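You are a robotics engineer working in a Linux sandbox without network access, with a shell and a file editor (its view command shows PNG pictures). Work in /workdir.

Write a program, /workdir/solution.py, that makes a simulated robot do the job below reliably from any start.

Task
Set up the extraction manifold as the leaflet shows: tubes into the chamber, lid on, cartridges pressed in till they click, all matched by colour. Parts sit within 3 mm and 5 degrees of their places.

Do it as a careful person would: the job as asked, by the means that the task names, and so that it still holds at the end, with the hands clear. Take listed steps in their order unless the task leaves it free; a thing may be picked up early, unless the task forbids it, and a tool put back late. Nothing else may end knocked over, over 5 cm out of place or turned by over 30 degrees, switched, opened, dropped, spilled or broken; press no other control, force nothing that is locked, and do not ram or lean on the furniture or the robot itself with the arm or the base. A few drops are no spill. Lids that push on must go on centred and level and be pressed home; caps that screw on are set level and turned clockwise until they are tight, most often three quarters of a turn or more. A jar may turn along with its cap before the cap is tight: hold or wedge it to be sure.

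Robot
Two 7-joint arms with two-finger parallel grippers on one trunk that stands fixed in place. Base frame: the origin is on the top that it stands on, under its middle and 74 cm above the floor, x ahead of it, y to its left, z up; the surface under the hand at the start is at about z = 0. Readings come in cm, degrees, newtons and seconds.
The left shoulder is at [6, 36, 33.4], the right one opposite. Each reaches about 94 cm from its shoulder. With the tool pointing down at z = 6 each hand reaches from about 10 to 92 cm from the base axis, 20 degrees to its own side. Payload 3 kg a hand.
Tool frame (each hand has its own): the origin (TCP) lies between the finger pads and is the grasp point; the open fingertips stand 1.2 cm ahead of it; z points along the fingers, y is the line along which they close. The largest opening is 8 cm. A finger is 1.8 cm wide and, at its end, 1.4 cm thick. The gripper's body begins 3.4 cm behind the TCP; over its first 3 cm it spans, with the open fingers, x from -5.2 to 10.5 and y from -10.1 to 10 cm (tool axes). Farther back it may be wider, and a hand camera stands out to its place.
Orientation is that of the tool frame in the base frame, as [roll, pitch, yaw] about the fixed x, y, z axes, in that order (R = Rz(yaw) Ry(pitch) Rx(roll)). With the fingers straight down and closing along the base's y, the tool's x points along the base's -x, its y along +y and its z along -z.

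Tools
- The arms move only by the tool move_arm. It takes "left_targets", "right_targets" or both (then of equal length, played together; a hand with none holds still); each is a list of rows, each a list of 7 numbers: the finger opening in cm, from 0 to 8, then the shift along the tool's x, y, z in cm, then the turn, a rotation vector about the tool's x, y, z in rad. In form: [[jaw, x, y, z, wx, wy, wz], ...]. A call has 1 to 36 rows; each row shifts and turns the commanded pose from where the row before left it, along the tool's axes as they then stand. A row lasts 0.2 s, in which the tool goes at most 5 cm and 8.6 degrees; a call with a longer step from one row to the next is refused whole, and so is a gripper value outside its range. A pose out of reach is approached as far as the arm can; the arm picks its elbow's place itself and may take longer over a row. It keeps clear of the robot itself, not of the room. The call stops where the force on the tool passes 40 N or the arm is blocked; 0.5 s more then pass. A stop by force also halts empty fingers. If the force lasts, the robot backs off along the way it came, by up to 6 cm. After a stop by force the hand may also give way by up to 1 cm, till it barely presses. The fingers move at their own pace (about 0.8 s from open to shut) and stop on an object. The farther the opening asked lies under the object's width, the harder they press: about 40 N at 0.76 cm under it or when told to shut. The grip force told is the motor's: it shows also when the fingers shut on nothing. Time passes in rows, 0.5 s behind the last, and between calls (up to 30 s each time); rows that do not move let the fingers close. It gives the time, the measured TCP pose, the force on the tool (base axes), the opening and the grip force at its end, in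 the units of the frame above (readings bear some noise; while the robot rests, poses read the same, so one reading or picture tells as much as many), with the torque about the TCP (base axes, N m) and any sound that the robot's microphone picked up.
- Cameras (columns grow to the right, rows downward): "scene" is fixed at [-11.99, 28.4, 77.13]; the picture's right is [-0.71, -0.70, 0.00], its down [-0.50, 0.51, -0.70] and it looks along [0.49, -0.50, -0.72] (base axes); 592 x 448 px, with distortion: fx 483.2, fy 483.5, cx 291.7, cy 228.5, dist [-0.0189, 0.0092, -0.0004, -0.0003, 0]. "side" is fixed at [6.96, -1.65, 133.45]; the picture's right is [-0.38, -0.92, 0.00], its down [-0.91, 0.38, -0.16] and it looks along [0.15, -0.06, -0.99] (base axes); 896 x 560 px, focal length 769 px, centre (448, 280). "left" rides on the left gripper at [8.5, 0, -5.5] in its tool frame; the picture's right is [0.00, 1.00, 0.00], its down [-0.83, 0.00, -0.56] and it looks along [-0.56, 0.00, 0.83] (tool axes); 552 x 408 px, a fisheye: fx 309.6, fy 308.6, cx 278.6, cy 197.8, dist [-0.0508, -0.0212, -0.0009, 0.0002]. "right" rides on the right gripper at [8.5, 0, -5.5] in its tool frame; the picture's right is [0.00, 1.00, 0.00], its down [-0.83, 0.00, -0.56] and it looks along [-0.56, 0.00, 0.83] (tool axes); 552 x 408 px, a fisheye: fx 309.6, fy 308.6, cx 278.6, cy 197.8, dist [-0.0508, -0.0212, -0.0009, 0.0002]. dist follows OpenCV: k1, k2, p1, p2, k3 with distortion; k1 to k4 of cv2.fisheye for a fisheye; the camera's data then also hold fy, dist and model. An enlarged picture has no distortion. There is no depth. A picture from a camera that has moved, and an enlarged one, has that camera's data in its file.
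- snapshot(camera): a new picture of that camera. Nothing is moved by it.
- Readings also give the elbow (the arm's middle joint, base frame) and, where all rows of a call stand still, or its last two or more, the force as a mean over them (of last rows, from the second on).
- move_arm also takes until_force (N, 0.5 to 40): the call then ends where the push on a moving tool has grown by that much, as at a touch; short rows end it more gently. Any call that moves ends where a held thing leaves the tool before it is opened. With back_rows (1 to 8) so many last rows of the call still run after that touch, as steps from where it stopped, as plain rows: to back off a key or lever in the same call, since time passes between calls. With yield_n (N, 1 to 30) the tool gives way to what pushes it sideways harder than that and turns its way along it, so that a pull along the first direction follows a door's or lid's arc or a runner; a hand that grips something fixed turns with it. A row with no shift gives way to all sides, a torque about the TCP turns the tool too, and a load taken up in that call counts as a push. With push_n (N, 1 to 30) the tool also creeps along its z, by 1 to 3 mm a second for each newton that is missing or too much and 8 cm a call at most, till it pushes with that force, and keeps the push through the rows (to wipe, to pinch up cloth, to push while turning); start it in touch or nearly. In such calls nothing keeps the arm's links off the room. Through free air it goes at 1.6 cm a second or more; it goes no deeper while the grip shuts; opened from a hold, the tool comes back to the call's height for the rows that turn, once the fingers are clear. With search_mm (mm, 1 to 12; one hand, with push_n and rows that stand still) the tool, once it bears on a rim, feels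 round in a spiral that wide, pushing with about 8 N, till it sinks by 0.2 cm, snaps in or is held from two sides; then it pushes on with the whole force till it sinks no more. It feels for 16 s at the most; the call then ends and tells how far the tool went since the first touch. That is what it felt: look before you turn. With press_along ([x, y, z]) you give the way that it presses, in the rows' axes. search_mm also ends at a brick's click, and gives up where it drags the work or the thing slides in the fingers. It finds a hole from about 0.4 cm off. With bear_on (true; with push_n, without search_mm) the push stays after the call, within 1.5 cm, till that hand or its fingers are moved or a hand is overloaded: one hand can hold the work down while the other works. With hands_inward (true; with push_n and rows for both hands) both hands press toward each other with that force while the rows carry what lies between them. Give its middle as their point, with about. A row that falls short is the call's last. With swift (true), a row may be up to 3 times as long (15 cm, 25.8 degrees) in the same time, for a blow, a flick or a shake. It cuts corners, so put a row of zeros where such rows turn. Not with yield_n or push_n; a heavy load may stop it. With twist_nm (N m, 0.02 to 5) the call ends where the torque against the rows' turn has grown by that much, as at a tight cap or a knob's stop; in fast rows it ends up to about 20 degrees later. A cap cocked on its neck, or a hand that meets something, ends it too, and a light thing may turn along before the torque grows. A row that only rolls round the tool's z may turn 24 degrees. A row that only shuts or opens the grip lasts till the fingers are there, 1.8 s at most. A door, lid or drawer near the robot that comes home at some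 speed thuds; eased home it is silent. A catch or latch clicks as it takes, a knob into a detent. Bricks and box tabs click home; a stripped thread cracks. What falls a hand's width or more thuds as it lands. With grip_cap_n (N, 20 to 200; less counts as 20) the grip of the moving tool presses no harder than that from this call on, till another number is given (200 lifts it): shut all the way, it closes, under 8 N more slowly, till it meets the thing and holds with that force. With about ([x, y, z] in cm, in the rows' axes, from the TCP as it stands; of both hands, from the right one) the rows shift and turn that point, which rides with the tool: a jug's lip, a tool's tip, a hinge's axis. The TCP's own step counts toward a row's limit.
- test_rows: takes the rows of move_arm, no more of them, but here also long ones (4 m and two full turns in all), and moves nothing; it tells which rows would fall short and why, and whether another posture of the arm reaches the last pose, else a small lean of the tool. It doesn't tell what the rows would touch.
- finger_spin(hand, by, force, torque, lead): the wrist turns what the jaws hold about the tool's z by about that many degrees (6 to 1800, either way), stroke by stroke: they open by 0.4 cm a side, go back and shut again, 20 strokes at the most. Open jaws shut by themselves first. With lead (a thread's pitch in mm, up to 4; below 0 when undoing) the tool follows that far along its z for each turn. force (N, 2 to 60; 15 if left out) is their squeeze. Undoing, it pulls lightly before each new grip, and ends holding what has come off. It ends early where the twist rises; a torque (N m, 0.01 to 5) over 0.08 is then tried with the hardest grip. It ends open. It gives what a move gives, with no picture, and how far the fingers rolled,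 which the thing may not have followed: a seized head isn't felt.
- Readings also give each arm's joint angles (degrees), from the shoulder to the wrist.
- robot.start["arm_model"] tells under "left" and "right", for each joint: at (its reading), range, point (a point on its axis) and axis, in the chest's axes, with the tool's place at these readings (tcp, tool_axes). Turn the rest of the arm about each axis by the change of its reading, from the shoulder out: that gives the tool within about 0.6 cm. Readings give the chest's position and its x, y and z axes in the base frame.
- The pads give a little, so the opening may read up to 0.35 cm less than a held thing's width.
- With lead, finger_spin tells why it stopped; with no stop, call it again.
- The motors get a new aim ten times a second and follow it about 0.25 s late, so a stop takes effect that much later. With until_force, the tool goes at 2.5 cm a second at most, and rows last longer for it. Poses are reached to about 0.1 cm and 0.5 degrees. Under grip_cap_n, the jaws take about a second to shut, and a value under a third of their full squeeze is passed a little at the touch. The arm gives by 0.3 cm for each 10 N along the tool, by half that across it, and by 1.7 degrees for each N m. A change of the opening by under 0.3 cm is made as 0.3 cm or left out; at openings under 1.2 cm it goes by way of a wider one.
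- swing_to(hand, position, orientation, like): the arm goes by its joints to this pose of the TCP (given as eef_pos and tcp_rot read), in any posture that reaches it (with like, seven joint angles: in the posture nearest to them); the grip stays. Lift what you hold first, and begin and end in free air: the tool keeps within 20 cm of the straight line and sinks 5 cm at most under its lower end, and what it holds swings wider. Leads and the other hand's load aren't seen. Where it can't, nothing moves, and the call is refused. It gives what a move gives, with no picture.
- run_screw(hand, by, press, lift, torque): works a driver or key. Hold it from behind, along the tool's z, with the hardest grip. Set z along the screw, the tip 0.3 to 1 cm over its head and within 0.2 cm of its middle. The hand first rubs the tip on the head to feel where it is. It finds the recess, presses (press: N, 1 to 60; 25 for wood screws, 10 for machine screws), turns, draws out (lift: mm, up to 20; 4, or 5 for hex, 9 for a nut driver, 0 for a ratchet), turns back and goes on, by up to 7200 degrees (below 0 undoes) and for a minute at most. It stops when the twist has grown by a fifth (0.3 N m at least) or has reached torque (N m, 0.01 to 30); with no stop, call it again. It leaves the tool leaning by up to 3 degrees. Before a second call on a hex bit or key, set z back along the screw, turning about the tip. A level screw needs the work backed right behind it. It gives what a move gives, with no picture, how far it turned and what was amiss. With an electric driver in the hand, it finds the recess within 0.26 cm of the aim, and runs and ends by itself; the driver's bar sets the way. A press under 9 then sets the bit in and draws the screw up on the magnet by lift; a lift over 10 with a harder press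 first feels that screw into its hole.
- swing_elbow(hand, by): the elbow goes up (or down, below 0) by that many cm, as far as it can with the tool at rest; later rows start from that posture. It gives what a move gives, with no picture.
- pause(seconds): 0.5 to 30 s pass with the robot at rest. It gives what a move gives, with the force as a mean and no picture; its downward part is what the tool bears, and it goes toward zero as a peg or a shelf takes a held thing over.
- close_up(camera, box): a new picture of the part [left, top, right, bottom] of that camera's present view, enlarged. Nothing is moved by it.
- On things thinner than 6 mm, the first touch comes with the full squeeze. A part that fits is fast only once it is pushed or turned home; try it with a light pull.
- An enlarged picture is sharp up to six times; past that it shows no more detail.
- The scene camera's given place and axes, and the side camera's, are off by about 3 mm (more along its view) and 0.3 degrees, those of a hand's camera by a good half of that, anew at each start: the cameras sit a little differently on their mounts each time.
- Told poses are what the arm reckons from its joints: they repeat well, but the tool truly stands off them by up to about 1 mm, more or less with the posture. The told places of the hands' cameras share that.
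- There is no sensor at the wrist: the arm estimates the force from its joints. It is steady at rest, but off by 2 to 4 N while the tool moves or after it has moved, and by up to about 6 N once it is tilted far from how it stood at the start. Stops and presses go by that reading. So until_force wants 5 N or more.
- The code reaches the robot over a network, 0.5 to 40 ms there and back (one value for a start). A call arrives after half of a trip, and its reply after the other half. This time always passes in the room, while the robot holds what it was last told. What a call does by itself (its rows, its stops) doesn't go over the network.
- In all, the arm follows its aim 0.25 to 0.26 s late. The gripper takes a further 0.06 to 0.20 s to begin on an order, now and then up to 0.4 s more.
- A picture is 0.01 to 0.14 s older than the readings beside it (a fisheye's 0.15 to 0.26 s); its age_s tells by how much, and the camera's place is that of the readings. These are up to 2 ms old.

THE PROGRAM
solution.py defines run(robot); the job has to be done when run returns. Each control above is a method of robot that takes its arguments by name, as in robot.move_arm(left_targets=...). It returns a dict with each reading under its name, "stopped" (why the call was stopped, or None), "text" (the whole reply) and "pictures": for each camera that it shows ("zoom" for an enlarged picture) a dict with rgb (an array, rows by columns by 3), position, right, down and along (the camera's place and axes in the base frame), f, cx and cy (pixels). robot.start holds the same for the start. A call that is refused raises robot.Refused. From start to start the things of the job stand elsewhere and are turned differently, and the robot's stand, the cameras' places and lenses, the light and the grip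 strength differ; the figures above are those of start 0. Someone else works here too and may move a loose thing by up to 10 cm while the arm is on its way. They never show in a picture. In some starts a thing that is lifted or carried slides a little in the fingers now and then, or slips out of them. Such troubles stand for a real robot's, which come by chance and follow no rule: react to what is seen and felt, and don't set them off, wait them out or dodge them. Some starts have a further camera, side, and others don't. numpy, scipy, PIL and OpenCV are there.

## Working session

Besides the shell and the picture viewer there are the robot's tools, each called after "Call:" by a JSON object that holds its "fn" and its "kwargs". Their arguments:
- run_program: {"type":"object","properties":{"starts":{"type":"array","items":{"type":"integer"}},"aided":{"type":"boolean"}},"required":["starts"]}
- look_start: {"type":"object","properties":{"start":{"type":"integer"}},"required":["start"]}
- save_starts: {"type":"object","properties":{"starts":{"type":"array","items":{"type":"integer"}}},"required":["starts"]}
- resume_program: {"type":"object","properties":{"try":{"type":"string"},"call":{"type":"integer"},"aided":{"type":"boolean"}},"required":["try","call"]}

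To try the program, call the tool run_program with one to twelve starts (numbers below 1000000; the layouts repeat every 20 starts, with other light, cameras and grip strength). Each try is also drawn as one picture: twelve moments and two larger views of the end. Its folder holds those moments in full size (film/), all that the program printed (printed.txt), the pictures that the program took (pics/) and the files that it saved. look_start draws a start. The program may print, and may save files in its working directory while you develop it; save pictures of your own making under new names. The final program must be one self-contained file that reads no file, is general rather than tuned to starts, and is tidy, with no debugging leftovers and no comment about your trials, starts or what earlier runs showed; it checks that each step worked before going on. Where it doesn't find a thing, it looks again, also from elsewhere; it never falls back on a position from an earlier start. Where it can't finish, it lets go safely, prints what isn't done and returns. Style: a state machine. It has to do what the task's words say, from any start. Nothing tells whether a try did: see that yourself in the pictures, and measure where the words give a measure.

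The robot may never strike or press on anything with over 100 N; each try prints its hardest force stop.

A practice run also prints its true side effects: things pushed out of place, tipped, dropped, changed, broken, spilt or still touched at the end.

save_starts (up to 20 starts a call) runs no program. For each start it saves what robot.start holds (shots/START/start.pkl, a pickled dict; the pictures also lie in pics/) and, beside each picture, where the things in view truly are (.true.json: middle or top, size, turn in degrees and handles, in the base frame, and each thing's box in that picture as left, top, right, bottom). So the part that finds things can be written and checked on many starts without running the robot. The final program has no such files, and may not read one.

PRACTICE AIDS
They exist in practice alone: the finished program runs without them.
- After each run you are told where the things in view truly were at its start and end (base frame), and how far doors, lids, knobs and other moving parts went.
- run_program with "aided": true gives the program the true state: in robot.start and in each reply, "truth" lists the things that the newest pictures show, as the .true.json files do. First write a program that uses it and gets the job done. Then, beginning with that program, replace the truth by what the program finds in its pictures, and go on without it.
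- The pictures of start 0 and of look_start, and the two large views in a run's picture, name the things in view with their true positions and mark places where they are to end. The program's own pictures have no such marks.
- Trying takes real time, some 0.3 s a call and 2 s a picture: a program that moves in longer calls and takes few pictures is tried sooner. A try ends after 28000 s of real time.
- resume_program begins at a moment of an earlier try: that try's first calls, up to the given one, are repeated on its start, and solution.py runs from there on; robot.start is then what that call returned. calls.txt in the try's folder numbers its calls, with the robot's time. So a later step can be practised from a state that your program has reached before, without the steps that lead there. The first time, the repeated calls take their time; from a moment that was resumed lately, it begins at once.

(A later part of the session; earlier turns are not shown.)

Call:
{"fn": "run_program", "kwargs": {"starts": [145,146,147,148,149,150,151,152,153,154,155,156]}}

```text
start 145: the program ran to its end; ended at 748 s after 464 calls; force stops 0; side effects: none; picture: runs/038_start145/film.png
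truly, at the start (base frame, cm): manifold chamber middle [28.9, 5.8, 4.8], turned 158.0 degrees; collection tube middle [29.4, 36.1, 4.6], turned -91.0 degrees; collection tube middle [29.3, 31.7, 4.6], turned -91.0 degrees; collection tube middle [29.2, 27.3, 4.6], turned -91.0 degrees; collection tube middle [29.0, 22.9, 4.6], turned -91.0 degrees; manifold lid middle [28.9, -15.0, 2.6], turned -98.0 degrees; extraction cartridge middle [36.5, -9.3, 4.7], turned -98.0 degrees; extraction cartridge middle [36.0, -13.7, 4.7], turned -98.0 degrees; extraction cartridge middle [35.4, -18.0, 4.7], turned -98.0 degrees; extraction cartridge middle [34.5, -27.5, 1.2], turned -126.0 degrees; manifold leaflet middle [56.7, -1.5, 13.3], turned -85.0 degrees; cartridge holder middle [30.5, -15.2, 1.0], turned -98.0 degrees; collection tube holder middle [29.2, 29.5, 1.7], turned -91.0 degrees; lens wipe box middle [64.0, -41.0, 3.5], turned -97.0 degrees
truly, at the end (base frame, cm): manifold chamber middle [28.9, 5.8, 4.8], turned 158.0 degrees; collection tube middle [28.7, 6.0, 4.8], turned -98.0 degrees; collection tube middle [36.1, 2.9, 4.8], turned -114.0 degrees; collection tube middle [25.0, 7.5, 4.8], turned 23.0 degrees; collection tube middle [32.4, 4.4, 4.8], turned -83.0 degrees; manifold lid middle [30.5, 5.1, 10.8], turned 158.0 degrees; extraction cartridge middle [25.0, 7.4, 15.4], turned -97.0 degrees; extraction cartridge middle [28.7, 5.9, 15.4], turned -80.0 degrees; extraction cartridge middle [32.4, 4.4, 15.4], turned -103.0 degrees; extraction cartridge middle [36.1, 2.9, 15.4], turned 45.0 degrees
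align: the chamber is not where it was
The manifold is set up.

start 146: the program ran to its end; ended at 819 s after 462 calls; force stops 0; side effects: none; picture: runs/038_start146/film.png
truly, at the start (base frame, cm): manifold chamber middle [30.2, -1.0, 4.8], turned 124.0 degrees; collection tube middle [29.8, 32.2, 4.6], turned -77.0 degrees; collection tube middle [30.8, 27.9, 4.6], turned -77.0 degrees; collection tube middle [31.8, 23.6, 4.6], turned -77.0 degrees; collection tube middle [32.7, 19.3, 4.6], turned -77.0 degrees; manifold lid middle [24.1, -25.6, 2.6], turned -88.0 degrees; extraction cartridge middle [31.3, -18.9, 4.7], turned -90.0 degrees; extraction cartridge middle [33.7, -21.6, 1.4], turned -63.0 degrees; extraction cartridge middle [34.5, -28.5, 1.2], turned -25.0 degrees; extraction cartridge middle [32.2, -37.0, 1.2], turned -121.0 degrees; manifold leaflet middle [53.1, 5.7, 13.3], turned -87.0 degrees; lens wipe box middle [59.0, -51.0, 3.5], turned -97.0 degrees; label tape roll middle [59.0, 49.0, 1.0], turned -90.0 degrees
truly, at the end (base frame, cm): manifold chamber middle [30.2, -1.0, 4.8], turned 124.0 degrees; collection tube middle [30.1, -0.7, 4.8], turned -43.0 degrees; collection tube middle [34.6, -7.4, 4.8], turned -13.0 degrees; collection tube middle [27.8, 2.6, 4.8], turned -12.0 degrees; collection tube middle [32.4, -4.0, 4.8], turned -88.0 degrees; manifold lid middle [31.2, -2.5, 10.8], turned 124.0 degrees; extraction cartridge middle [27.8, 2.5, 15.4], turned -153.0 degrees; extraction cartridge middle [30.1, -0.8, 15.4], turned -177.0 degrees; extraction cartridge middle [32.4, -4.1, 15.4], turned 102.0 degrees; extraction cartridge middle [34.5, -7.5, 15.4], turned 162.0 degrees
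The manifold is set up.

start 147: the program ran to its end; ended at 749 s after 454 calls; force stops 0; side effects: none; picture: runs/038_start147/film.png
truly, at the start (base frame, cm): manifold chamber middle [25.7, -0.6, 4.8], turned -155.0 degrees; collection tube middle [31.8, 33.1, 4.6], turned -119.0 degrees; collection tube middle [29.7, 29.3, 4.6], turned -119.0 degrees; collection tube middle [27.5, 25.4, 4.6], turned -119.0 degrees; collection tube middle [25.4, 21.6, 4.6], turned -119.0 degrees; manifold lid middle [22.7, -26.0, 2.6], turned -73.0 degrees; extraction cartridge middle [27.3, -17.7, 4.7], turned -73.0 degrees; extraction cartridge middle [28.6, -21.9, 4.7], turned -73.0 degrees; extraction cartridge middle [31.7, -28.8, 1.6], turned -87.0 degrees; extraction cartridge middle [31.1, -30.3, 4.7], turned -73.0 degrees; manifold leaflet middle [54.0, -3.4, 13.3], turned -90.0 degrees; lens wipe box middle [59.0, -51.0, 3.5], turned -97.0 degrees; collection tube holder middle [28.6, 27.4, 1.7], turned -119.0 degrees; label tape roll middle [59.0, 49.0, 1.0], turned -90.0 degrees
truly, at the end (base frame, cm): manifold chamber middle [25.8, -0.6, 4.8], turned -155.0 degrees; collection tube middle [25.5, -0.7, 4.8], turned -169.0 degrees; collection tube middle [32.8, 2.7, 4.8], turned -94.0 degrees; collection tube middle [21.9, -2.3, 4.8], turned -109.0 degrees; collection tube middle [29.2, 1.0, 4.8], turned -169.0 degrees; manifold lid middle [27.3, 0.2, 10.8], turned -155.0 degrees; extraction cartridge middle [21.8, -2.3, 15.4], turned -75.0 degrees; extraction cartridge middle [25.5, -0.6, 15.4], turned -88.0 degrees; extraction cartridge middle [29.1, 1.1, 15.4], turned 144.0 degrees; extraction cartridge middle [32.7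, 2.7, 15.4], turned -72.0 degrees
The manifold is set up.

start 148: the program ran to its end; ended at 614 s after 392 calls; force stops 0; side effects: none; picture: runs/038_start148/film.png
truly, at the start (base frame, cm): manifold chamber middle [32.2, 3.8, 4.8], turned 162.0 degrees; collection tube middle [34.4, 29.9, 4.6], turned -116.0 degrees; collection tube middle [32.5, 25.9, 4.6], turned -116.0 degrees; collection tube middle [30.6, 22.0, 4.6], turned -116.0 degrees; collection tube middle [28.7, 18.0, 4.6], turned -116.0 degrees; manifold lid middle [28.1, -20.5, 2.6], turned -86.0 degrees; extraction cartridge middle [34.4, -13.4, 4.7], turned -86.0 degrees; extraction cartridge middle [34.7, -17.8, 4.7], turned -86.0 degrees; extraction cartridge middle [35.0, -22.2, 4.7], turned -86.0 degrees; extraction cartridge middle [35.4, -26.6, 4.7], turned -86.0 degrees; manifold leaflet middle [58.0, -2.3, 13.3], turned -97.0 degrees; lens wipe box middle [64.0, -46.0, 3.5], turned -97.0 degrees; collection tube holder middle [31.5, 24.0, 1.7], turned -116.0 degrees; label tape roll middle [64.0, 54.0, 1.0], turned -90.0 degrees; cartridge holder middle [29.7, -20.4, 1.0], turned -86.0 degrees
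truly, at the end (base frame, cm): manifold chamber middle [32.2, 3.8, 4.8], turned 162.0 degrees; collection tube middle [32.0, 3.9, 4.8], turned -89.0 degrees; collection tube middle [39.6, 1.5, 4.8], turned 167.0 degrees; collection tube middle [28.1, 5.1, 4.8], turned 47.0 degrees; collection tube middle [35.8, 2.6, 4.8], turned -119.0 degrees; manifold lid middle [33.8, 3.3, 10.8], turned 162.0 degrees; extraction cartridge middle [28.1, 5.1, 15.4], turned -86.0 degrees; extraction cartridge middle [31.9, 3.9, 15.4], turned -56.0 degrees; extraction cartridge middle [35.7, 2.7, 15.4], turned -145.0 degrees; extraction cartridge middle [39.6, 1.5, 15.4], turned -57.0 degrees
The manifold is set up.

start 149: the program ran to its end; ended at 726 s after 445 calls; force stops 0; side effects: none; picture: runs/038_start149/film.png
truly, at the start (base frame, cm): manifold chamber middle [29.7, -5.2, 4.8], turned -23.0 degrees; collection tube middle [32.3, 23.0, 4.6], turned -118.0 degrees; collection tube middle [30.2, 19.1, 4.6], turned -118.0 degrees; collection tube middle [28.1, 15.2, 4.6], turned -118.0 degrees; collection tube middle [26.1, 11.4, 4.6], turned -118.0 degrees; manifold lid middle [23.3, -28.8, 2.6], turned -72.0 degrees; extraction cartridge middle [27.8, -20.5, 4.7], turned -72.0 degrees; extraction cartridge middle [29.9, -22.3, 1.6], turned 88.0 degrees; extraction cartridge middle [30.5, -28.8, 4.7], turned -72.0 degrees; extraction cartridge middle [31.9, -33.0, 4.7], turned -72.0 degrees; manifold leaflet middle [54.7, -13.6, 13.3], turned -94.0 degrees; lens wipe box middle [59.0, -56.0, 3.5], turned -97.0 degrees; collection tube holder middle [29.2, 17.2, 1.7], turned -118.0 degrees
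truly, at the end (base frame, cm): manifold chamber middle [29.7, -5.2, 4.8], turned -23.0 degrees; collection tube middle [29.9, -5.3, 4.8], turned -97.0 degrees; collection tube middle [22.6, -2.2, 4.8], turned -141.0 degrees; collection tube middle [33.6, -6.9, 4.8], turned 160.0 degrees; collection tube middle [26.2, -3.8, 4.8], turned -111.0 degrees; manifold lid middle [28.1, -4.5, 10.8], turned -23.0 degrees; extraction cartridge middle [33.6, -6.8, 15.4], turned -94.0 degrees; extraction cartridge middle [29.9, -5.2, 15.4], turned -29.0 degrees; extraction cartridge middle [26.2, -3.7, 15.4], turned 30.0 degrees; extraction cartridge middle [22.5, -2.1, 15.4], turned -46.0 degrees
The manifold is set up.

start 150: the program ran to its end; ended at 746 s after 454 calls; force stops 0; side effects: none; picture: runs/038_start150/film.png
truly, at the start (base frame, cm): manifold chamber middle [34.3, -4.5, 4.8], turned 88.0 degrees; collection tube middle [29.3, 28.8, 4.6], turned -54.0 degrees; collection tube middle [31.9, 25.2, 4.6], turned -54.0 degrees; collection tube middle [34.5, 21.7, 4.6], turned -54.0 degrees; collection tube middle [37.0, 18.1, 4.6], turned -54.0 degrees; manifold lid middle [27.6, -29.9, 2.6], turned -89.0 degrees; extraction cartridge middle [34.3, -23.2, 4.7], turned -89.0 degrees; extraction cartridge middle [35.9, -29.6, 1.5], turned -66.0 degrees; extraction cartridge middle [34.4, -32.0, 4.7], turned -89.0 degrees; extraction cartridge middle [34.5, -36.4, 4.7], turned -89.0 degrees; lens wipe box middle [64.0, -56.0, 3.5], turned -97.0 degrees; manifold leaflet middle [59.9, -9.7, 13.3], turned -98.0 degrees; label tape roll middle [64.0, 44.0, 1.0], turned -90.0 degrees
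truly, at the end (base frame, cm): manifold chamber middle [34.4, -4.5, 4.8], turned 88.0 degrees; collection tube middle [34.4, -4.3, 4.8], turned -56.0 degrees; collection tube middle [34.0, -12.2, 4.8], turned 44.0 degrees; collection tube middle [34.5, -0.3, 4.8], turned -42.0 degrees; collection tube middle [34.2, -8.2, 4.8], turned -27.0 degrees; manifold lid middle [34.2, -6.2, 10.8], turned 88.0 degrees; extraction cartridge middle [34.5, -0.2, 15.4], turned -29.0 degrees; extraction cartridge middle [34.3, -4.2, 15.4], turned -36.0 degrees; extraction cartridge middle [34.2, -8.2, 15.4], turned -39.0 degrees; extraction cartridge middle [34.0, -12.2, 15.4], turned -46.0 degrees
The manifold is set up.

start 151: the program ran to its end; ended at 573 s after 322 calls; force stops 0; side effects: none; picture: runs/038_start151/film.png
truly, at the start (base frame, cm): manifold chamber middle [22.5, -8.8, 4.8], turned -160.0 degrees; collection tube middle [23.4, 17.9, 4.6], turned -94.0 degrees; collection tube middle [23.2, 13.5, 4.6], turned -94.0 degrees; collection tube middle [22.9, 9.2, 4.6], turned -94.0 degrees; collection tube middle [22.6, 4.8, 4.6], turned -94.0 degrees; manifold lid middle [24.9, -37.9, 2.6], turned -99.0 degrees; extraction cartridge middle [32.7, -32.5, 4.7], turned -99.0 degrees; extraction cartridge middle [32.0, -36.8, 4.7], turned -99.0 degrees; extraction cartridge middle [31.3, -41.1, 4.7], turned -99.0 degrees; extraction cartridge middle [30.6, -45.5, 4.7], turned -99.0 degrees; manifold leaflet middle [57.7, -16.1, 13.3], turned -90.0 degrees; lens wipe box middle [59.0, -61.0, 3.5], turned -97.0 degrees; cartridge holder middle [26.5, -38.1, 1.0], turned -99.0 degrees; collection tube holder middle [23.0, 11.3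, 1.7], turned -94.0 degrees
truly, at the end (base frame, cm): manifold chamber middle [22.5, -8.8, 4.8], turned -160.0 degrees; collection tube middle [22.2, -8.9, 4.8], turned -88.0 degrees; collection tube middle [29.7, -6.2, 4.8], turned -134.0 degrees; collection tube middle [18.4, -10.2, 4.8], turned -58.0 degrees; collection tube middle [25.9, -7.5, 4.8], turned -89.0 degrees; manifold lid middle [24.9, -37.9, 2.6], turned -99.0 degrees; extraction cartridge middle [32.7, -32.5, 4.7], turned -99.0 degrees; extraction cartridge middle [32.0, -36.8, 4.7], turned -99.0 degrees; extraction cartridge middle [31.3, -41.1, 4.7], turned -99.0 degrees; extraction cartridge middle [30.6, -45.5, 4.7], turned -99.0 degrees
fetch: the left hand does not get where it is needed
fetch: the left hand does not get where it is needed
fetch: the left hand does not get where it is needed
fetch: the left hand does not get where it is needed
fetch: the left hand does not get where it is needed
fetch: the left hand does not get where it is needed
fetch: the left hand does not get where it is needed
fetch: the left hand does not get where it is needed
Not done: lid, blue cartridge, green cartridge, yellow cartridge, red cartridge.

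start 152: the program ran to its end; ended at 692 s after 432 calls; force stops 1, the hardest at 50 N; side effects: none; picture: runs/038_start152/film.png
truly, at the start (base frame, cm): manifold chamber middle [27.9, -0.1, 4.8], turned 50.0 degrees; collection tube middle [27.7, 32.8, 4.6], turned -113.0 degrees; collection tube middle [26.0, 28.8, 4.6], turned -113.0 degrees; collection tube middle [24.2, 24.7, 4.6], turned -113.0 degrees; collection tube middle [22.5, 20.7, 4.6], turned -113.0 degrees; manifold lid middle [23.7, -25.6, 2.6], turned -95.0 degrees; extraction cartridge middle [31.0, -19.5, 4.7], turned -95.0 degrees; extraction cartridge middle [30.6, -23.9, 4.7], turned -95.0 degrees; extraction cartridge middle [30.3, -28.3, 4.7], turned -95.0 degrees; extraction cartridge middle [36.2, -35.1, 0.9], turned 160.0 degrees; manifold leaflet middle [54.5, -2.8, 13.3], turned -98.0 degrees; cartridge holder middle [25.3, -25.7, 1.0], turned -95.0 degrees; collection tube holder middle [25.1, 26.7, 1.7], turned -113.0 degrees; lens wipe box middle [59.0, -51.0, 3.5], turned -97.0 degrees; label tape roll middle [59.0, 49.0, 1.0], turned -90.0 degrees
truly, at the end (base frame, cm): manifold chamber middle [27.9, -0.1, 4.8], turned 50.0 degrees; collection tube middle [28.0, 0.1, 4.8], turned -153.0 degrees; collection tube middle [22.8, -6.0, 4.8], turned 178.0 degrees; collection tube middle [30.6, 3.2, 4.8], turned -170.0 degrees; collection tube middle [25.4, -3.0, 4.8], turned -92.0 degrees; manifold lid middle [26.7, -1.5, 10.8], turned 50.0 degrees; extraction cartridge middle [30.6, 3.1, 15.4], turned -78.0 degrees; extraction cartridge middle [28.1, 0.1, 15.4], turned -92.0 degrees; extraction cartridge middle [25.5, -2.9, 15.4], turned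 -85.0 degrees; extraction cartridge middle [22.9, -6.0, 15.4], turned 162.0 degrees
The manifold is set up.

start 153: the program ran to its end; ended at 615 s after 406 calls; force stops 0; side effects: none; picture: runs/038_start153/film.png
truly, at the start (base frame, cm): manifold chamber middle [30.9, 5.1, 4.8], turned -138.0 degrees; collection tube middle [24.4, 37.1, 4.6], turned -68.0 degrees; collection tube middle [26.0, 33.0, 4.6], turned -68.0 degrees; collection tube middle [27.6, 28.9, 4.6], turned -68.0 degrees; collection tube middle [29.2, 24.9, 4.6], turned -68.0 degrees; manifold lid middle [22.7, -19.7, 2.6], turned -101.0 degrees; extraction cartridge middle [30.6, -14.5, 4.7], turned -101.0 degrees; extraction cartridge middle [29.8, -18.8, 4.7], turned -101.0 degrees; extraction cartridge middle [28.9, -23.1, 4.7], turned -101.0 degrees; extraction cartridge middle [28.1, -27.5, 4.7], turned -101.0 degrees; manifold leaflet middle [55.5, 10.3, 13.3], turned -93.0 degrees; collection tube holder middle [26.8, 31.0, 1.7], turned -68.0 degrees; label tape roll middle [59.0, 54.0, 1.0], turned -90.0 degrees
truly, at the end (base frame, cm): manifold chamber middle [30.9, 5.1, 4.8], turned -138.0 degrees; collection tube middle [30.7, 4.9, 4.8], turned -71.0 degrees; collection tube middle [36.6, 10.3, 4.8], turned 20.0 degrees; collection tube middle [27.8, 2.2, 4.8], turned -131.0 degrees; collection tube middle [33.7, 7.6, 4.8], turned -27.0 degrees; manifold lid middle [32.2, 6.3, 10.8], turned -138.0 degrees; extraction cartridge middle [27.8, 2.3, 15.4], turned -40.0 degrees; extraction cartridge middle [30.7, 5.0, 15.4], turned -70.0 degrees; extraction cartridge middle [33.7, 7.7, 15.4], turned -70.0 degrees; extraction cartridge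 middle [36.6, 10.4, 15.4], turned -110.0 degrees
The manifold is set up.

start 154: the program ran to its end; ended at 674 s after 404 calls; force stops 0; side effects: none; picture: runs/038_start154/film.png
truly, at the start (base frame, cm): manifold chamber middle [27.9, -3.2, 4.8], turned 162.0 degrees; collection tube middle [32.8, 31.4, 4.6], turned -123.0 degrees; collection tube middle [30.5, 27.7, 4.6], turned -123.0 degrees; collection tube middle [28.1, 24.0, 4.6], turned -123.0 degrees; collection tube middle [25.7, 20.3, 4.6], turned -123.0 degrees; manifold lid middle [22.2, -24.6, 2.6], turned -85.0 degrees; extraction cartridge middle [28.4, -17.5, 4.7], turned -85.0 degrees; extraction cartridge middle [28.8, -21.9, 4.7], turned -85.0 degrees; extraction cartridge middle [29.1, -26.3, 4.7], turned -85.0 degrees; extraction cartridge middle [29.5, -30.6, 4.7], turned -85.0 degrees; manifold leaflet middle [55.8, -2.7, 13.3], turned -90.0 degrees; cartridge holder middle [23.8, -24.5, 1.0], turned -85.0 degrees; lens wipe box middle [59.0, -51.0, 3.5], turned -97.0 degrees; label tape roll middle [59.0, 49.0, 1.0], turned -90.0 degrees; collection tube holder middle [29.3, 25.8, 1.7], turned -123.0 degrees
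truly, at the end (base frame, cm): manifold chamber middle [27.9, -3.2, 4.8], turned 162.0 degrees; collection tube middle [27.7, -3.1, 4.8], turned -94.0 degrees; collection tube middle [35.3, -5.6, 4.8], turned -141.0 degrees; collection tube middle [23.9, -1.9, 4.8], turned -154.0 degrees; collection tube middle [31.5, -4.3, 4.8], turned -111.0 degrees; manifold lid middle [29.6, -3.7, 10.8], turned 162.0 degrees; extraction cartridge middle [23.9, -1.9, 15.4], turned -92.0 degrees; extraction cartridge middle [27.6, -3.1, 15.4], turned -53.0 degrees; extraction cartridge middle [31.4, -4.4, 15.4], turned -160.0 degrees; extraction cartridge middle [35.2, -5.6, 15.4], turned -58.0 degrees
The manifold is set up.

start 155: the program ran to its end; ended at 831 s after 504 calls; force stops 0; side effects: none; picture: runs/038_start155/film.png
truly, at the start (base frame, cm): manifold chamber middle [24.7, 8.0, 4.8], turned -97.0 degrees; collection tube middle [26.8, 40.3, 4.6], turned -108.0 degrees; collection tube middle [25.4, 36.1, 4.6], turned -108.0 degrees; collection tube middle [24.0, 32.0, 4.6], turned -108.0 degrees; collection tube middle [22.6, 27.8, 4.6], turned -108.0 degrees; manifold lid middle [22.7, -15.5, 2.6], turned -89.0 degrees; extraction cartridge middle [29.4, -8.8, 4.7], turned -89.0 degrees; extraction cartridge middle [29.5, -13.2, 4.7], turned -89.0 degrees; extraction cartridge middle [30.5, -19.3, 1.6], turned -46.0 degrees; extraction cartridge middle [29.5, -27.2, 1.2], turned -118.0 degrees; manifold leaflet middle [49.4, -1.5, 13.3], turned -85.0 degrees; label tape roll middle [59.0, 59.0, 1.0], turned -90.0 degrees; collection tube holder middle [24.7, 34.1, 1.7], turned -108.0 degrees
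truly, at the end (base frame, cm): manifold chamber middle [24.7, 8.0, 4.8], turned -97.0 degrees; collection tube middle [24.7, 7.7, 4.8], turned -129.0 degrees; collection tube middle [25.7, 15.7, 4.8], turned -174.0 degrees; collection tube middle [24.3, 3.7, 4.8], turned 139.0 degrees; collection tube middle [25.2, 11.7, 4.8], turned -84.0 degrees; manifold lid middle [24.9, 9.7, 10.8], turned -97.0 degrees; extraction cartridge middle [24.2, 3.7, 15.4], turned -19.0 degrees; extraction cartridge middle [24.7, 7.7, 15.4], turned -119.0 degrees; extraction cartridge middle [25.2, 11.7, 15.4], turned 151.0 degrees; extraction cartridge middle [25.6, 15.6, 15.4], turned 89.0 degrees
align: the lid slipped out of the fingers
The manifold is set up.

start 156: the program ran to its end; ended at 1048 s after 608 calls; force stops 0; side effects: none; picture: runs/038_start156/film.png
truly, at the start (base frame, cm): manifold chamber middle [24.0, -3.1, 4.8], turned 171.0 degrees; collection tube middle [27.5, 29.1, 4.6], turned -109.0 degrees; collection tube middle [26.0, 24.9, 4.6], turned -109.0 degrees; collection tube middle [24.6, 20.8, 4.6], turned -109.0 degrees; collection tube middle [23.1, 16.6, 4.6], turned -109.0 degrees; manifold lid middle [23.1, -30.6, 2.6], turned 82.0 degrees; extraction cartridge middle [30.5, -25.0, 1.6], turned 162.0 degrees; extraction cartridge middle [31.3, -30.9, 4.7], turned -97.0 degrees; extraction cartridge middle [30.7, -35.2, 4.7], turned -97.0 degrees; extraction cartridge middle [30.2, -39.6, 4.7], turned -97.0 degrees; manifold leaflet middle [53.9, -2.7, 13.3], turned -93.0 degrees; cartridge holder middle [25.9, -32.4, 1.0], turned -97.0 degrees; lens wipe box middle [59.0, -56.0, 3.5], turned -97.0 degrees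; label tape roll middle [59.0, 44.0, 1.0], turned -90.0 degrees; collection tube holder middle [25.3, 22.8, 1.7], turned -109.0 degrees
truly, at the end (base frame, cm): manifold chamber middle [24.0, -3.2, 4.8], turned 171.0 degrees; collection tube middle [23.7, -3.2, 4.8], turned -87.0 degrees; collection tube middle [31.6, -4.4, 4.8], turned -147.0 degrees; collection tube middle [19.8, -2.6, 4.8], turned -178.0 degrees; collection tube middle [27.7, -3.7, 4.8], turned -103.0 degrees; manifold lid middle [25.7, -3.4, 10.8], turned 171.0 degrees; extraction cartridge middle [19.8, -2.5, 15.4], turned -107.0 degrees; extraction cartridge middle [23.7, -3.1, 15.4], turned -91.0 degrees; extraction cartridge middle [27.7, -3.7, 15.4], turned -76.0 degrees; extraction cartridge middle [31.6, -4.3, 15.4], turned -166.0 degrees
fetch: the left hand touched something on its way
The manifold is set up.
```

```bash
cd /workdir; n=$(grep -n "pick lid" runs/038_start151/log.txt | head -1 | cut -d: -f1); sed -n "$n,+75p" runs/038_start151/log.txt | cut -c1-420; grep "pick lid" runs/038_start151/log.txt
```

```text
  pick lid left tilt 0 depth -4.0 open 6.6 regrip False [24.90 -37.86 4.81|z 0.002 -0.004 -1.00|yaw -9.2]
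== INSPECT lid #170 real 459
   #171 t294 l  n15  [ 25.97 -38.81  15.23] F [0.6, 1.8, -4.1] w 8.01 q[46,68,56,59,-51,75,-101]  
   #172 t295 l  n1  [ 26.01 -38.81  15.27] F [1.1, 2.3, -2.8] w 8.01   
  POSTURE want [  75.   60.    2.   53.   -2.   68. -112.] got [  46.   68.   56.   59.  -51.   74. -101.] [24.41 -40.80 14.83|z 0.002 -0.004 -1.00|yaw -9.2] off 2.6/5
   #175 t297 l  n2  [ 25.64 -32.86  14.73] F [-0.9, -0.1, -0.5] w 8.01   
   #176 t298 l swing_elbow n0 {'hand': 'left', 'by': 6.732969760631406} [ 25.66 -32.94  14.81] F [-0.5, -0.1, -1.2] w 8.01 q[38,54,50,83,-44,63,-93]  
  POSTURE want [  70.   41.    5.   85.   -4.   53. -113.] got [ 38.  54.  50.  83. -44.  63. -93.] [25.69 -32.91 14.80|z 0.002 -0.004 -1.00|yaw -9.2] off 0.0/0
  fit288 lid p[174, 178] share 0.96 hits 254 moved 0.07/0.1 [24.87 -37.85 0.74|z 0.001 -0.001 1.00|yaw -99.2] 
  pick lid left tilt 0 depth -4.0 open 6.6 regrip False [24.87 -37.85 4.71|z -0.001 0.001 -1.00|yaw -9.2]
== FETCH lid #178 real 466
   #179 t301 l  n2  [ 24.96 -37.    13.09] F [1.5, 1.7, -1.1] w 6.61   
   #180 t302 l  n1  [ 25.01 -36.98  13.12] F [0.2, 1.5, -1.5] w 6.61   
   #181 t302 l swing_elbow n0 {'hand': 'left', 'by': 10.161629089508416} [ 25.   -36.99  13.13] F [0.2, 1.5, -1.7] w 6.61 q[36,84,82,66,-81,86,-87]  
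  POSTURE want [  73.   53.    4.   68.   -3.   60. -112.] got [ 36.  84.  82.  66. -81.  86. -87.] [24.87 -37.86 12.80|z -0.001 0.001 -1.00|yaw -9.2] off 0.9/0
   #182 t303 l  n1  [ 24.99 -36.99  13.12] F [0.1, 1.7, -1.6] w 6.61   
   #183 t304 l  n3  [ 25.   -36.99  13.12] F [0.2, 1.5, -1.5] w 6.61   
!! TROUBLE fetch the left hand does not get where it is needed
== RECOVER lid #183 real 469
   #184 t305 l  n4  [ 25.   -36.99  13.12] F [0.2, 1.5, -1.6] w 6.61   
   #185 t313 l  n36  [45.81 49.72 61.13] F [1.7, -1.2, -0.5] w 6.61 q[-102,55,137,98,-50,120,36]  
   #186 t314 l  n2  [41.02 52.52 63.46] F [-0.5, -0.9, -2.7] w 6.61   
   #187 t314 l  n1  [41.01 52.28 63.94] F [-2.0, 0.5, -2.1] w 6.61   
   #188 t316 l swing_elbow n0 {'hand': 'left', 'by': 9.911211288506465} [41.06 52.25 63.87] F [-0.7, -2.0, -1.3] w 6.61 q[-162,35,155,104,-18,98,17]  
  POSTURE want [-25. -30.   0. 105.   0.  95.   0.] got [-162.   35.  155.  104.  -18.   98.   17.] [40.94 52.31 63.93|z 0.157 0.073 -0.98|yaw -155.0] off 0.1/0
   #189 t322 l swing_to n0 {'hand': 'left', 'position': [40.93888653300104, 52.306933434328485, 63.93152563452614], 'orientation': [179.99999999999997, 9.999999999999975, -155.0], 'like': [-25.0, -30.0, 0.0, 105.0, 0.0, 95.0, 0.0]} [40.93 52.31 63.95] F [0.3, -1.4, -2.3] w 6.61 q[-25,-30,0,105,0,95,0]  
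== CHOOSE lid #189 real 480
  pick lid left tilt 0 depth -4.0 open 6.6 regrip False [24.87 -37.85 4.71|z -0.001 0.001 -1.00|yaw -9.2]
== INSPECT lid #189 real 481
   #190 t330 l  n36  [ 37.67 -35.1   22.66] F [-1.5, 0.3, -0.6] w 8.01 q[48,55,34,56,-29,75,-90]  
   #191 t332 l  n6  [ 27.21 -39.82  16.47] F [0.0, 0.6, -0.6] w 8.01   
   #192 t332 l  n1  [ 27.21 -39.82  16.49] F [-0.5, -0.7, -1.4] w 8.01   
  POSTURE want [  75.   60.    2.   52.   -2.   68. -112.] got [ 57.  63.  35.  52. -32.  73. -99.] [24.40 -40.82 14.80|z -0.001 0.001 -1.00|yaw -9.2] off 3.4/5
   #195 t335 l  n2  [ 25.59 -32.88  14.92] F [0.0, 0.0, -0.6] w 8.01   
  POSTURE want [  72.   41.    3.   85.   -2.   54. -114.] got [ 36.  57.  54.  82. -48.  65. -91.] [25.68 -32.92 14.81|z -0.001 0.001 -1.00|yaw -9.2] off 0.1/0
  fit289 lid p[194, 197] share 0.96 hits 251 moved 0.05/0.1 [24.86 -37.86 0.75|z 0.001 0.000 1.00|yaw -99.2] 
  pick lid left tilt 0 depth -4.0 open 6.6 regrip False [24.87 -37.86 4.72|z -0.001 -0.000 -1.00|yaw -9.2]
== FETCH lid #197 real 490
   #198 t338 l  n2  [ 25.01 -36.96  13.1 ] F [0.2, 1.0, -1.4] w 6.61   
   #199 t338 l  n1  [ 24.94 -37.03  13.11] F [0.0, 1.5, -3.3] w 6.61   
   #200 t339 l swing_elbow n0 {'hand': 'left', 'by': 11.026913259069602} [ 24.97 -37.02  13.1 ] F [0.3, 1.5, -3.4] w 6.61 q[36,86,86,66,-85,87,-87]  
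  POSTURE want [  72.   53.    6.   68.   -6.   60. -111.] got [ 36.  86.  86.  66. -85.  87. -87.] [24.87 -37.86 12.80|z -0.001 -0.000 -1.00|yaw -9.2] off 0.9/0
   #201 t340 l  n1  [ 24.96 -37.02  13.1 ] F [0.3, 1.5, -3.3] w 6.61   
   #202 t341 l  n3  [ 24.96 -37.03  13.1 ] F [0.4, 1.5, -3.3] w 6.61   
!! TROUBLE fetch the left hand does not get where it is needed
== RECOVER lid #202 real 493
   #203 t342 l  n4  [ 24.96 -37.03  13.1 ] F [0.2, 1.5, -3.4] w 6.61   
   #204 t349 l  n36  [49.77 46.29 59.  ] F [-0.2, 0.1, -1.9] w 6.61 q[-92,51,130,96,-52,120,28]  
   #205 t351 l  n4  [41.04 52.38 63.91] F [1.7, -0.5, -0.5] w 6.61   
   #206 t353 l swing_elbow n0 {'hand': 'left', 'by': 9.849488517206723} [41.13 52.32 63.89] F [-1.4, 0.4, -1.4] w 6.61 q[-161,35,154,104,-18,98,17]  
  POSTURE want [-25. -30.   0. 105.   0.  95.   0.] got [-161.   35.  154.  104.  -18.   98.   17.] [40.94 52.31 63.93|z 0.157 0.073 -0.98|yaw -155.0] off 0.2/0
   #207 t358 l swing_to n0 {'hand': 'left', 'position': [40.93888653300104, 52.306933434328485, 63.93152563452614], 'orientation': [179.99999999999997, 9.999999999999975, -155.0], 'like': [-25.0, -30.0, 0.0, 105.0, 0.0, 95.0, 0.0]} [40.98 52.31 63.89] F [-0.1, -2.7, -2.1] w 6.61 q[-25,-30,0,105,0,95,0]  
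== CHOOSE lid #207 real 502
  pick lid left tilt 0 depth -4.0 open 6.6 regrip False [24.87 -37.86 4.72|z -0.001 -0.000 -1.00|yaw -9.2]
== INSPECT lid #207 real 503
   #208 t366 l  n36  [ 37.89 -35.35  23.14] F [-2.4, 0.7, -0.4] w 8.01 q[48,56,34,55,-29,75,-90]  
   #209 t367 l  n6  [ 27.19 -40.08  16.88] F [0.2, -0.7, -0.5] w 8.01   
   #210 t368 l  n1  [ 27.22 -40.07  16.91] F [0.1, -0.4, -0.5] w 8.01   
  POSTURE want [  75.   60.    2.   52.   -2.   68. -112.] got [ 57.  63.  35.  51. -32.  73. -99.] [24.39 -40.82 14.80|z -0.001 -0.000 -1.00|yaw -9.2] off 3.6/5
   #213 t370 l  n2  [ 25.64 -32.97  14.83] F [1.9, -0.8, -3.7] w 8.01   
  POSTURE want [  72.   41.    3.   85.   -2.   54. -114.] got [ 36.  57.  54.  82. -48.  65. -92.] [25.67 -32.93 14.80|z -0.001 -0.000 -1.00|yaw -9.2] off 0.1/0
  fit290 lid p[212, 215] share 0.97 hits 254 moved 0.06/0.1 [24.87 -37.87 0.74|z 0.001 -0.000 1.00|yaw -99.2] 
  pick lid left tilt 0 depth -4.0 open 6.6 regrip False [24.88 -37.87 4.71|z -0.001 0.000 -1.00|yaw -9.2]
== FETCH lid #215 real 512
   #216 t373 l  n2  [ 24.94 -36.99  13.14] F [0.0, -0.1, -1.3] w 6.61   
   #217 t374 l  n1  [ 24.94 -36.99  13.15] F [-0.2, 0.0, -1.7] w 6.61   
   #218 t375 l swing_elbow n0 {'hand': 'left', 'by': 9.979203279851909} [ 24.93 -37.    13.16] F [-0.2, 0.0, -1.5] w 6.61 q[36,83,82,67,-80,85,-88]  
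  POSTURE want [  72.   53.    6.   68.   -6.   60. -111.] got [ 36.  83.  82.  67. -80.  85. -88.] [24.88 -37.87 12.80|z -0.001 0.000 -1.00|yaw -9.2] off 0.9/0
   #219 t375 l  n1  [ 24.93 -36.99  13.16] F [-0.3, 0.1, -1.6] w 6.61   
   #220 t376 l  n3  [ 24.99 -37.01  13.29] F [0.0, -1.2, -1.7] w 6.61   
!! TROUBLE fetch the left hand does not get where it is needed
== RECOVER lid #220 real 514
   #221 t377 l  n4  [ 25.01 -37.01  13.3 ] F [0.0, -1.1, -1.6] w 6.61   
   #222 t385 l  n36  [45.56 49.53 61.6 ] F [-1.0, -0.1, -3.9] w 6.61 q[-102,54,138,98,-50,120,35]  
   #223 t386 l  n2  [40.77 52.24 63.94] F [0.8, -1.1, -1.8] w 6.61   
   #224 t388 l swing_elbow n0 {'hand': 'left', 'by': 9.653489732548493} [40.81 52.22 63.91] F [-1.6, 0.0, -1.3] w 6.61 q[-162,36,155,105,-18,98,17]  
  pick lid left tilt 0 depth -4.0 open 6.6 regrip False [24.90 -37.86 4.81|z 0.002 -0.004 -1.00|yaw -9.2]
  pick lid left tilt 0 depth -4.0 open 6.6 regrip False [24.87 -37.85 4.71|z -0.001 0.001 -1.00|yaw -9.2]
  pick lid left tilt 0 depth -4.0 open 6.6 regrip False [24.87 -37.85 4.71|z -0.001 0.001 -1.00|yaw -9.2]
  pick lid left tilt 0 depth -4.0 open 6.6 regrip False [24.87 -37.86 4.72|z -0.001 -0.000 -1.00|yaw -9.2]
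  pick lid left tilt 0 depth -4.0 open 6.6 regrip False [24.87 -37.86 4.72|z -0.001 -0.000 -1.00|yaw -9.2]
  pick lid left tilt 0 depth -4.0 open 6.6 regrip False [24.88 -37.87 4.71|z -0.001 0.000 -1.00|yaw -9.2]
  pick lid left tilt 0 depth -4.0 open 6.6 regrip False [24.88 -37.87 4.71|z -0.001 0.000 -1.00|yaw -9.2]
  pick lid left tilt 0 depth -4.0 open 6.6 regrip False [24.85 -37.88 4.69|z -0.001 0.000 -1.00|yaw -9.2]
  pick lid left tilt 0 depth -4.0 open 6.6 regrip False [24.85 -37.88 4.69|z -0.001 0.000 -1.00|yaw -9.2]
  pick lid left tilt 0 depth -4.0 open 6.6 regrip False [24.87 -37.87 4.71|z -0.001 -0.000 -1.00|yaw -9.2]
  pick lid left tilt 0 depth -4.0 open 6.6 regrip False [24.87 -37.87 4.71|z -0.001 -0.000 -1.00|yaw -9.2]
  pick lid left tilt 0 depth -4.0 open 6.6 regrip False [24.87 -37.85 4.71|z -0.001 0.001 -1.00|yaw -9.2]
  pick lid left tilt 0 depth -4.0 open 6.6 regrip False [24.87 -37.85 4.71|z -0.001 0.001 -1.00|yaw -9.2]
  pick lid left tilt 0 depth -4.0 open 6.6 regrip False [24.86 -37.85 4.71|z -0.001 0.001 -1.00|yaw -9.2]
  pick lid left tilt 0 depth -4.0 open 6.6 regrip False [24.86 -37.85 4.71|z -0.001 0.001 -1.00|yaw -9.2]
  pick lid left tilt 0 depth -4.0 open 6.6 regrip False [24.88 -37.86 4.73|z -0.001 0.000 -1.00|yaw -9.2]
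```

```bash
cd /workdir; cat src/i_plans.py
```

```text
# --------------------------------------------------------------------------- planning

LEANS = (0, 10, -10, 20, -20, 30, -30, -40)
RUN_UP, HEADROOM, STAND_OFF = 2.5, 2.0, 6.0
REGRIP_COST, SKEW_COST = 7.0, 9.0
SKEWS = (20, 3.6, (1.0, 2.1, 3.2, 4.3, 5.4)), (40, 4.8, (1.7, 2.7, 3.7, 4.7)), (55, 6.6, (2.6, 3.8))

Pick = collections.namedtuple('Pick', 'arm part grip opening width regrip')


def cheapest(options, surcharge=lambda option: 0):
    """The cheapest of the (cost, option) pairs, once the options' surcharges are added."""
    best = np.inf, None
    for cost, option in sorted(options, key=lambda pair: pair[0]):
        if cost >= best[0]:
            break
        cost += surcharge(option)
        if cost < best[0]:
            best = cost, option
    return best


def crowding(skins, poses, solids, daring=0.0):
    """A cost that grows as the skins, at these poses, come near to the solids.

    Daring counts as so much more room; for any skin but the palm's, a third of it.
    """
    rooms = {}
    for skin, pose in itertools.product(skins, poses):
        points, more = apply(pose, skin), daring if skin is PALM_SKIN else daring / 3
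        for solid in near(solids, points, 1.0):
            rooms[solid] = min(rooms.get(solid, 1.0), solid.distance(points).min() + more)
            if rooms[solid] < 0.05:
                return np.inf
    return sum(0.4 / room - 0.4 for room in rooms.values())


def leaning(lean):
    return (lean / 16) ** 2


def from_the_top(grip):
    return grip[2, 2] < -0.7


def lying_grips(rod):
    """Cost, grip, opening and width of the ways to take a lying rod from above."""
    above = np.degrees(np.arctan2(-rod.pose[2, 1], -rod.pose[2, 0]))
    for roll, side, back in itertools.product(range(-30, 31, 10), (1, -1), (0.5, 0.65, 0.8)):
        spun = turn('z', above + roll + 90 - 90 * side)
        cost = leaning(roll) + 20 * (back - 0.5) ** 2
        for depth, tilt, opening in itertools.product(
                (1.2, 1.8, 2.4, 3.0, 3.7, 4.2, 4.8, 5.4, 5.9), (75, 90, 105), (2.8, 2.3)):
            grip = drawn_back(spun @ pointing_down((0, 0, -depth), 0, side * tilt), back)
            more = leaning(tilt - 90) / 2 + min(1.0, (depth - 4.6) ** 2 / 2) + 2 * (2.8 - opening)
            yield cost + more, grip, opening, rod.WIDTH
        endways = spun @ pointing_down((0, 0, -rod.LENGTH / 2), 0, side * 90) @ turn('z', 90)
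        yield cost + 3, drawn_back(endways, back), 8.0, rod.LENGTH


def skewed_grips(rod, obstacles):
    """Likewise for a rod in a tight place: the pads come down askew and swing it round."""
    for (skew, opening, depths), way in itertools.product(SKEWS, (1, -1)):
        for point in (apply(rod.pose, [0, 0, -depth]) for depth in depths):
            swung = flat(*point, way * skew) @ shift(*-point) @ rod.pose
            if clearance(apply(raised(swung, 1.0), rod.skin), obstacles) < 0:
                continue
            for side, lean in itertools.product((90, -90), (0, 15, -15, 30, -30, -45)):
                tool = pointing_down(point + 0.6 * UP, yaw_of(swung @ turn('y', side)), lean)
                cost = SKEW_COST + leaning(skew / 2) + leaning(lean / 2)
                yield cost, inv(rod.pose) @ tool, opening, rod.WIDTH


class Planner:
    """Chooses which hand takes a part and how, and how it is handed over and put in."""

    def __init__(self, bench, arms):
        self.bench, self.arms = bench, arms
        self.shunned = []
        self.daring = 0.0

    def shun(self, arm, tool):
        """Notes a pose that went badly, so that others are preferred."""
        self.shunned.append((arm, tool))

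    def dare(self):
        """Allows a tighter way to a part that has none; the slow approach ends at a touch."""
        self.daring = min(0.8, self.daring + 0.27)

    def other(self, arm):
        return self.arms[1 - self.arms.index(arm)]

    def aloft(self, pose, skin):
        """The pose raised so far that the skin passes over all loose things."""
        lowest = apply(pose, skin)[:, 2].min()
        return raised(pose, max(0.0, self.bench.deck() + HEADROOM - lowest))

    def strain(self, arm, tool, lift):
        """How awkward it is to reach a pose from that far above."""
        posture, strain = arm.kinematics.solve(tool)
        if posture is not None:
            housing = arm.kinematics.chain(posture)[2]
            strain += crowding([WRIST_SKIN], [housing], self.bench.bodies())
        for height in (lift / 2, lift):
            if strain < np.inf:
                strain = max(strain, arm.kinematics.solve(raised(tool, height))[1])
        for other, pose in self.shunned:
            if other is arm and np.hypot(*(pose - tool)[:2, 3]) < 3:
                strain += 1 + 1.5 * (tilt_between(pose, tool) < 6) + 3 * (gap(pose, tool)[1] < 20)
        return strain

    def taking(self, pick, obstacles):
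        """The cost of bringing the hand to a part, shutting it and lifting."""
        tool = pick.part.pose @ pick.grip
        start = drawn_back(tool, RUN_UP)
        way_in = [tool, drawn_back(tool, RUN_UP / 2), *(raised(start, z) for z in (0, 3, 7))]
        cost = crowding([finger_skin(pick.opening), PALM_SKIN], way_in, obstacles, self.daring)
        if cost < np.inf:
            cost += crowding([finger_skin(pick.width)], [tool, raised(tool, 2)], obstacles,
                             self.daring) / 3
        if cost < np.inf:
            cost += self.strain(pick.arm, tool, self.bench.deck() + HEADROOM + 7 - tool[2, 3])
        return cost

    def placing(self, arm, part, held):
        """The cost of putting a held part in, and the best spin of it about its own axis."""
        seat = self.bench.seat(part)
        obstacles = self.bench.obstacles(part)
        lift = self.bench.deck() + HEADROOM - apply(seat, part.skin)[:, 2].min()

        def surcharge(spin):
            tool = seat @ turn('z', spin) @ inv(held)
            cost = crowding([finger_skin(part.OPEN_TO_LEAVE), PALM_SKIN],
                            [raised(tool, z) for z in (-part.SINK, 1, 3)], obstacles)
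            along_the_row = unit(tool[:2, 0]) @ seat[:2, 0]
            cost += 4 * along_the_row ** 4 * isinstance(part, Cartridge)
            return cost + self.strain(arm, tool, lift) if cost < np.inf else cost

        def detour(spin):
            return gap(arm.pose, seat @ turn('z', spin) @ inv(held))[1] / 200 * (arm.part is part)

        return cheapest([(detour(spin), spin) for spin in part.SPINS], surcharge)

    def direct(self, arm, part):
        """The best way for one hand to take a part from the top and put it in."""
        best, obstacles = (np.inf, None), self.bench.obstacles(part)
        for lean in LEANS:
            for grip in part.top_grips(lean) if leaning(lean) < best[0] else ():
                cost = leaning(lean) + 0.3 * arm.parked + self.placing(arm, part, inv(grip))[0]
                picks = [(cost + more, Pick(arm, part, turn('z', spin) @ grip, opening, part.WIDTH,
                                            False))
                         for more, opening in ((0, part.OPEN_TO_TAKE), (5, part.OPEN_TO_LEAVE))
                         for spin in part.SPINS]
                picks = [pair for pair in picks if pair[0] < best[0]]
                best = cheapest([best, cheapest(picks, lambda pick: self.taking(pick, obstacles))])
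        return best

    def receiving(self, arm, rod):
        """The cost and the grip with which a hand best takes a rod over and puts it in."""
        options = [(leaning(lean), grip) for lean in LEANS for grip in rod.top_grips(lean)]
        return cheapest(options, lambda grip: self.placing(arm, rod, inv(grip))[0])

    def meeting(self, giver, rod, held, grip):
        """The cost of handing a rod over, and the giver's and the taker's poses for it."""
        taker = self.other(giver)
        giving_hand = PALM + finger_solids(rod.WIDTH)
        offsets = [held @ turn('z', spin) @ grip for spin in range(0, 360, 30)]
        offsets = [(crowding([finger_skin(rod.OPEN_TO_TAKE), finger_skin(rod.WIDTH), PALM_SKIN],
                             [offset, drawn_back(offset, RUN_UP)], giving_hand), offset)
                   for offset in offsets]
        if min(cost for cost, _ in offsets) == np.inf:
            return np.inf, None
        height, side = self.bench.deck() + HEADROOM + 7, np.sign(held[0, 2])
        options = []
        for x, y, yaw, slant in itertools.product((27, 35), (-9, 0, 9), (-30, 0, 30), (30, 45, 60)):
            giving = pointing_down((x, y, height), yaw + 90 * side * giver.side, -side * slant)
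            options.append((self.openness(giver, giving), giving))
        meetings = []
        for cost, giving in sorted(options, key=lambda pair: pair[0])[:8]:
            cost, taking = cheapest([(cost + more, giving @ offset) for more, offset in offsets],
                                    lambda pose: self.openness(taker, pose))
            meetings.append((cost, (giving, taking)))
        return cheapest(meetings)

    def openness(self, arm, tool):
        """The strain of working at a pose in free air; endless where things are near."""
        poses = tool, drawn_back(tool, STAND_OFF)
        strain = max(arm.kinematics.solve(pose)[1] for pose in poses)
        points = np.vstack([apply(pose, PALM_SKIN) for pose in poses])
        clear = strain < np.inf and clearance(points, self.bench.obstacles()) > HEADROOM
        return strain if clear else np.inf

    def lying(self, rod):
        """The best way to take a lying rod: to hand it over, or else to regrip it elsewhere."""
        obstacles = near(self.bench.obstacles(rod), rod.pose[None, :3, 3], 22)
        receiving = {arm: self.receiving(self.other(arm), rod) for arm in self.arms}

        @functools.cache
        def onward(arm, depth, tilt):
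            cost, grip = receiving[arm]
            held = inv(drawn_back(pointing_down((0, 0, -depth), 0, tilt), 0.6))
            return cost + self.meeting(arm, rod, held, grip)[0] if cost < np.inf else cost

        def surcharge(pick):
            cost = self.taking(pick, obstacles)
            if cost == np.inf or pick.regrip:
                return cost
            mouth = inv(pick.grip)[:3, 2]
            tilt = np.degrees(np.arctan2(-mouth[0], -mouth[2]))
            return cost + onward(pick.arm, round(-pick.grip[2, 3] * 2) / 2, round(tilt))

        options, grips = [], [*lying_grips(rod), *skewed_grips(rod, obstacles)]
        for (cost, grip, opening, width), arm in itertools.product(grips, self.arms):
            options.append((cost + REGRIP_COST, Pick(arm, rod, grip, opening, width, True)))
            if opening < rod.OPEN_TO_TAKE and grip[2, 3] < -3.3:
                options.append((cost, Pick(arm, rod, grip, opening, width, False)))
        return cheapest(options, surcharge)

    def pick(self, part):
        """The cost of the best way to fetch a part, and that way."""
        if part.pose[2, 2] > 0.8:
            return cheapest([self.direct(arm, part) for arm in self.arms])
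        return self.lying(part) if isinstance(part, Rod) else (np.inf, None)

    def viewpoint(self, part):
        """A hand and a pose from which a part's seat is seen well, across the row."""
        seat, skin = self.bench.seat(part), hand_skin(8.0)
        options = []
        for arm, side, off in itertools.product(self.arms, (90, -90), (0, 20, -20, 40, -40)):
            pose = self.aloft(pointing_down(seat[:3, 3], yaw_of(seat) + side + off), skin)
            cost = leaning(off / 2) + 3 * arm.parked + gap(arm.pose, pose)[1] / 120
            cost += crowding([skin], [pose], self.bench.leaflet.body())
            options.append((cost + arm.kinematics.solve(pose)[1], (arm, pose)))
        return cheapest(options)[1]

    def clear_spot(self, arm):
        """A tool pose at which the held part touches the bench, with room to take it anew."""
        attitude, skin = np.eye(4), arm.skin()
        if from_the_top(inv(arm.held)):
            attitude[:3, :3] = arm.held[:3, :3].T
        else:
            attitude[:3, :3] = Rotation.align_vectors(
                [[1, 0, 0], UP], [arm.held[:3, 2], -UP], [1000, 1])[0].as_matrix()
            anew = pointing_down(apply(attitude @ arm.held, [0, 0, -4.6]) + 0.6 * UP)
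            skin = np.vstack([skin, apply(inv(attitude) @ anew, hand_skin(arm.part.OPEN_TO_TAKE))])
        height = -apply(attitude, arm.skin())[:, 2].min()
        obstacles = self.bench.obstacles(arm.part)[1:]
        places = np.array(list(itertools.product(range(18, 43, 2), range(-42, 43, 2))))
        order = np.argsort(np.linalg.norm(places - arm.pose[:2, 3], axis=1) + abs(places[:, 1]) / 2)
        for room in (2.0, 1.0):
            for x, y in places[order]:
                if clearance(np.array([x, y, 0.5]), obstacles, 5) < room + 1.5:
                    continue
                for tool in (flat(x, y, height, yaw) @ attitude for yaw in range(0, 360, 30)):
                    if (clearance(apply(tool, skin), obstacles) > room
                            and self.strain(arm, tool, self.bench.deck() + HEADROOM) < 2):
                        return tool
        return None
```

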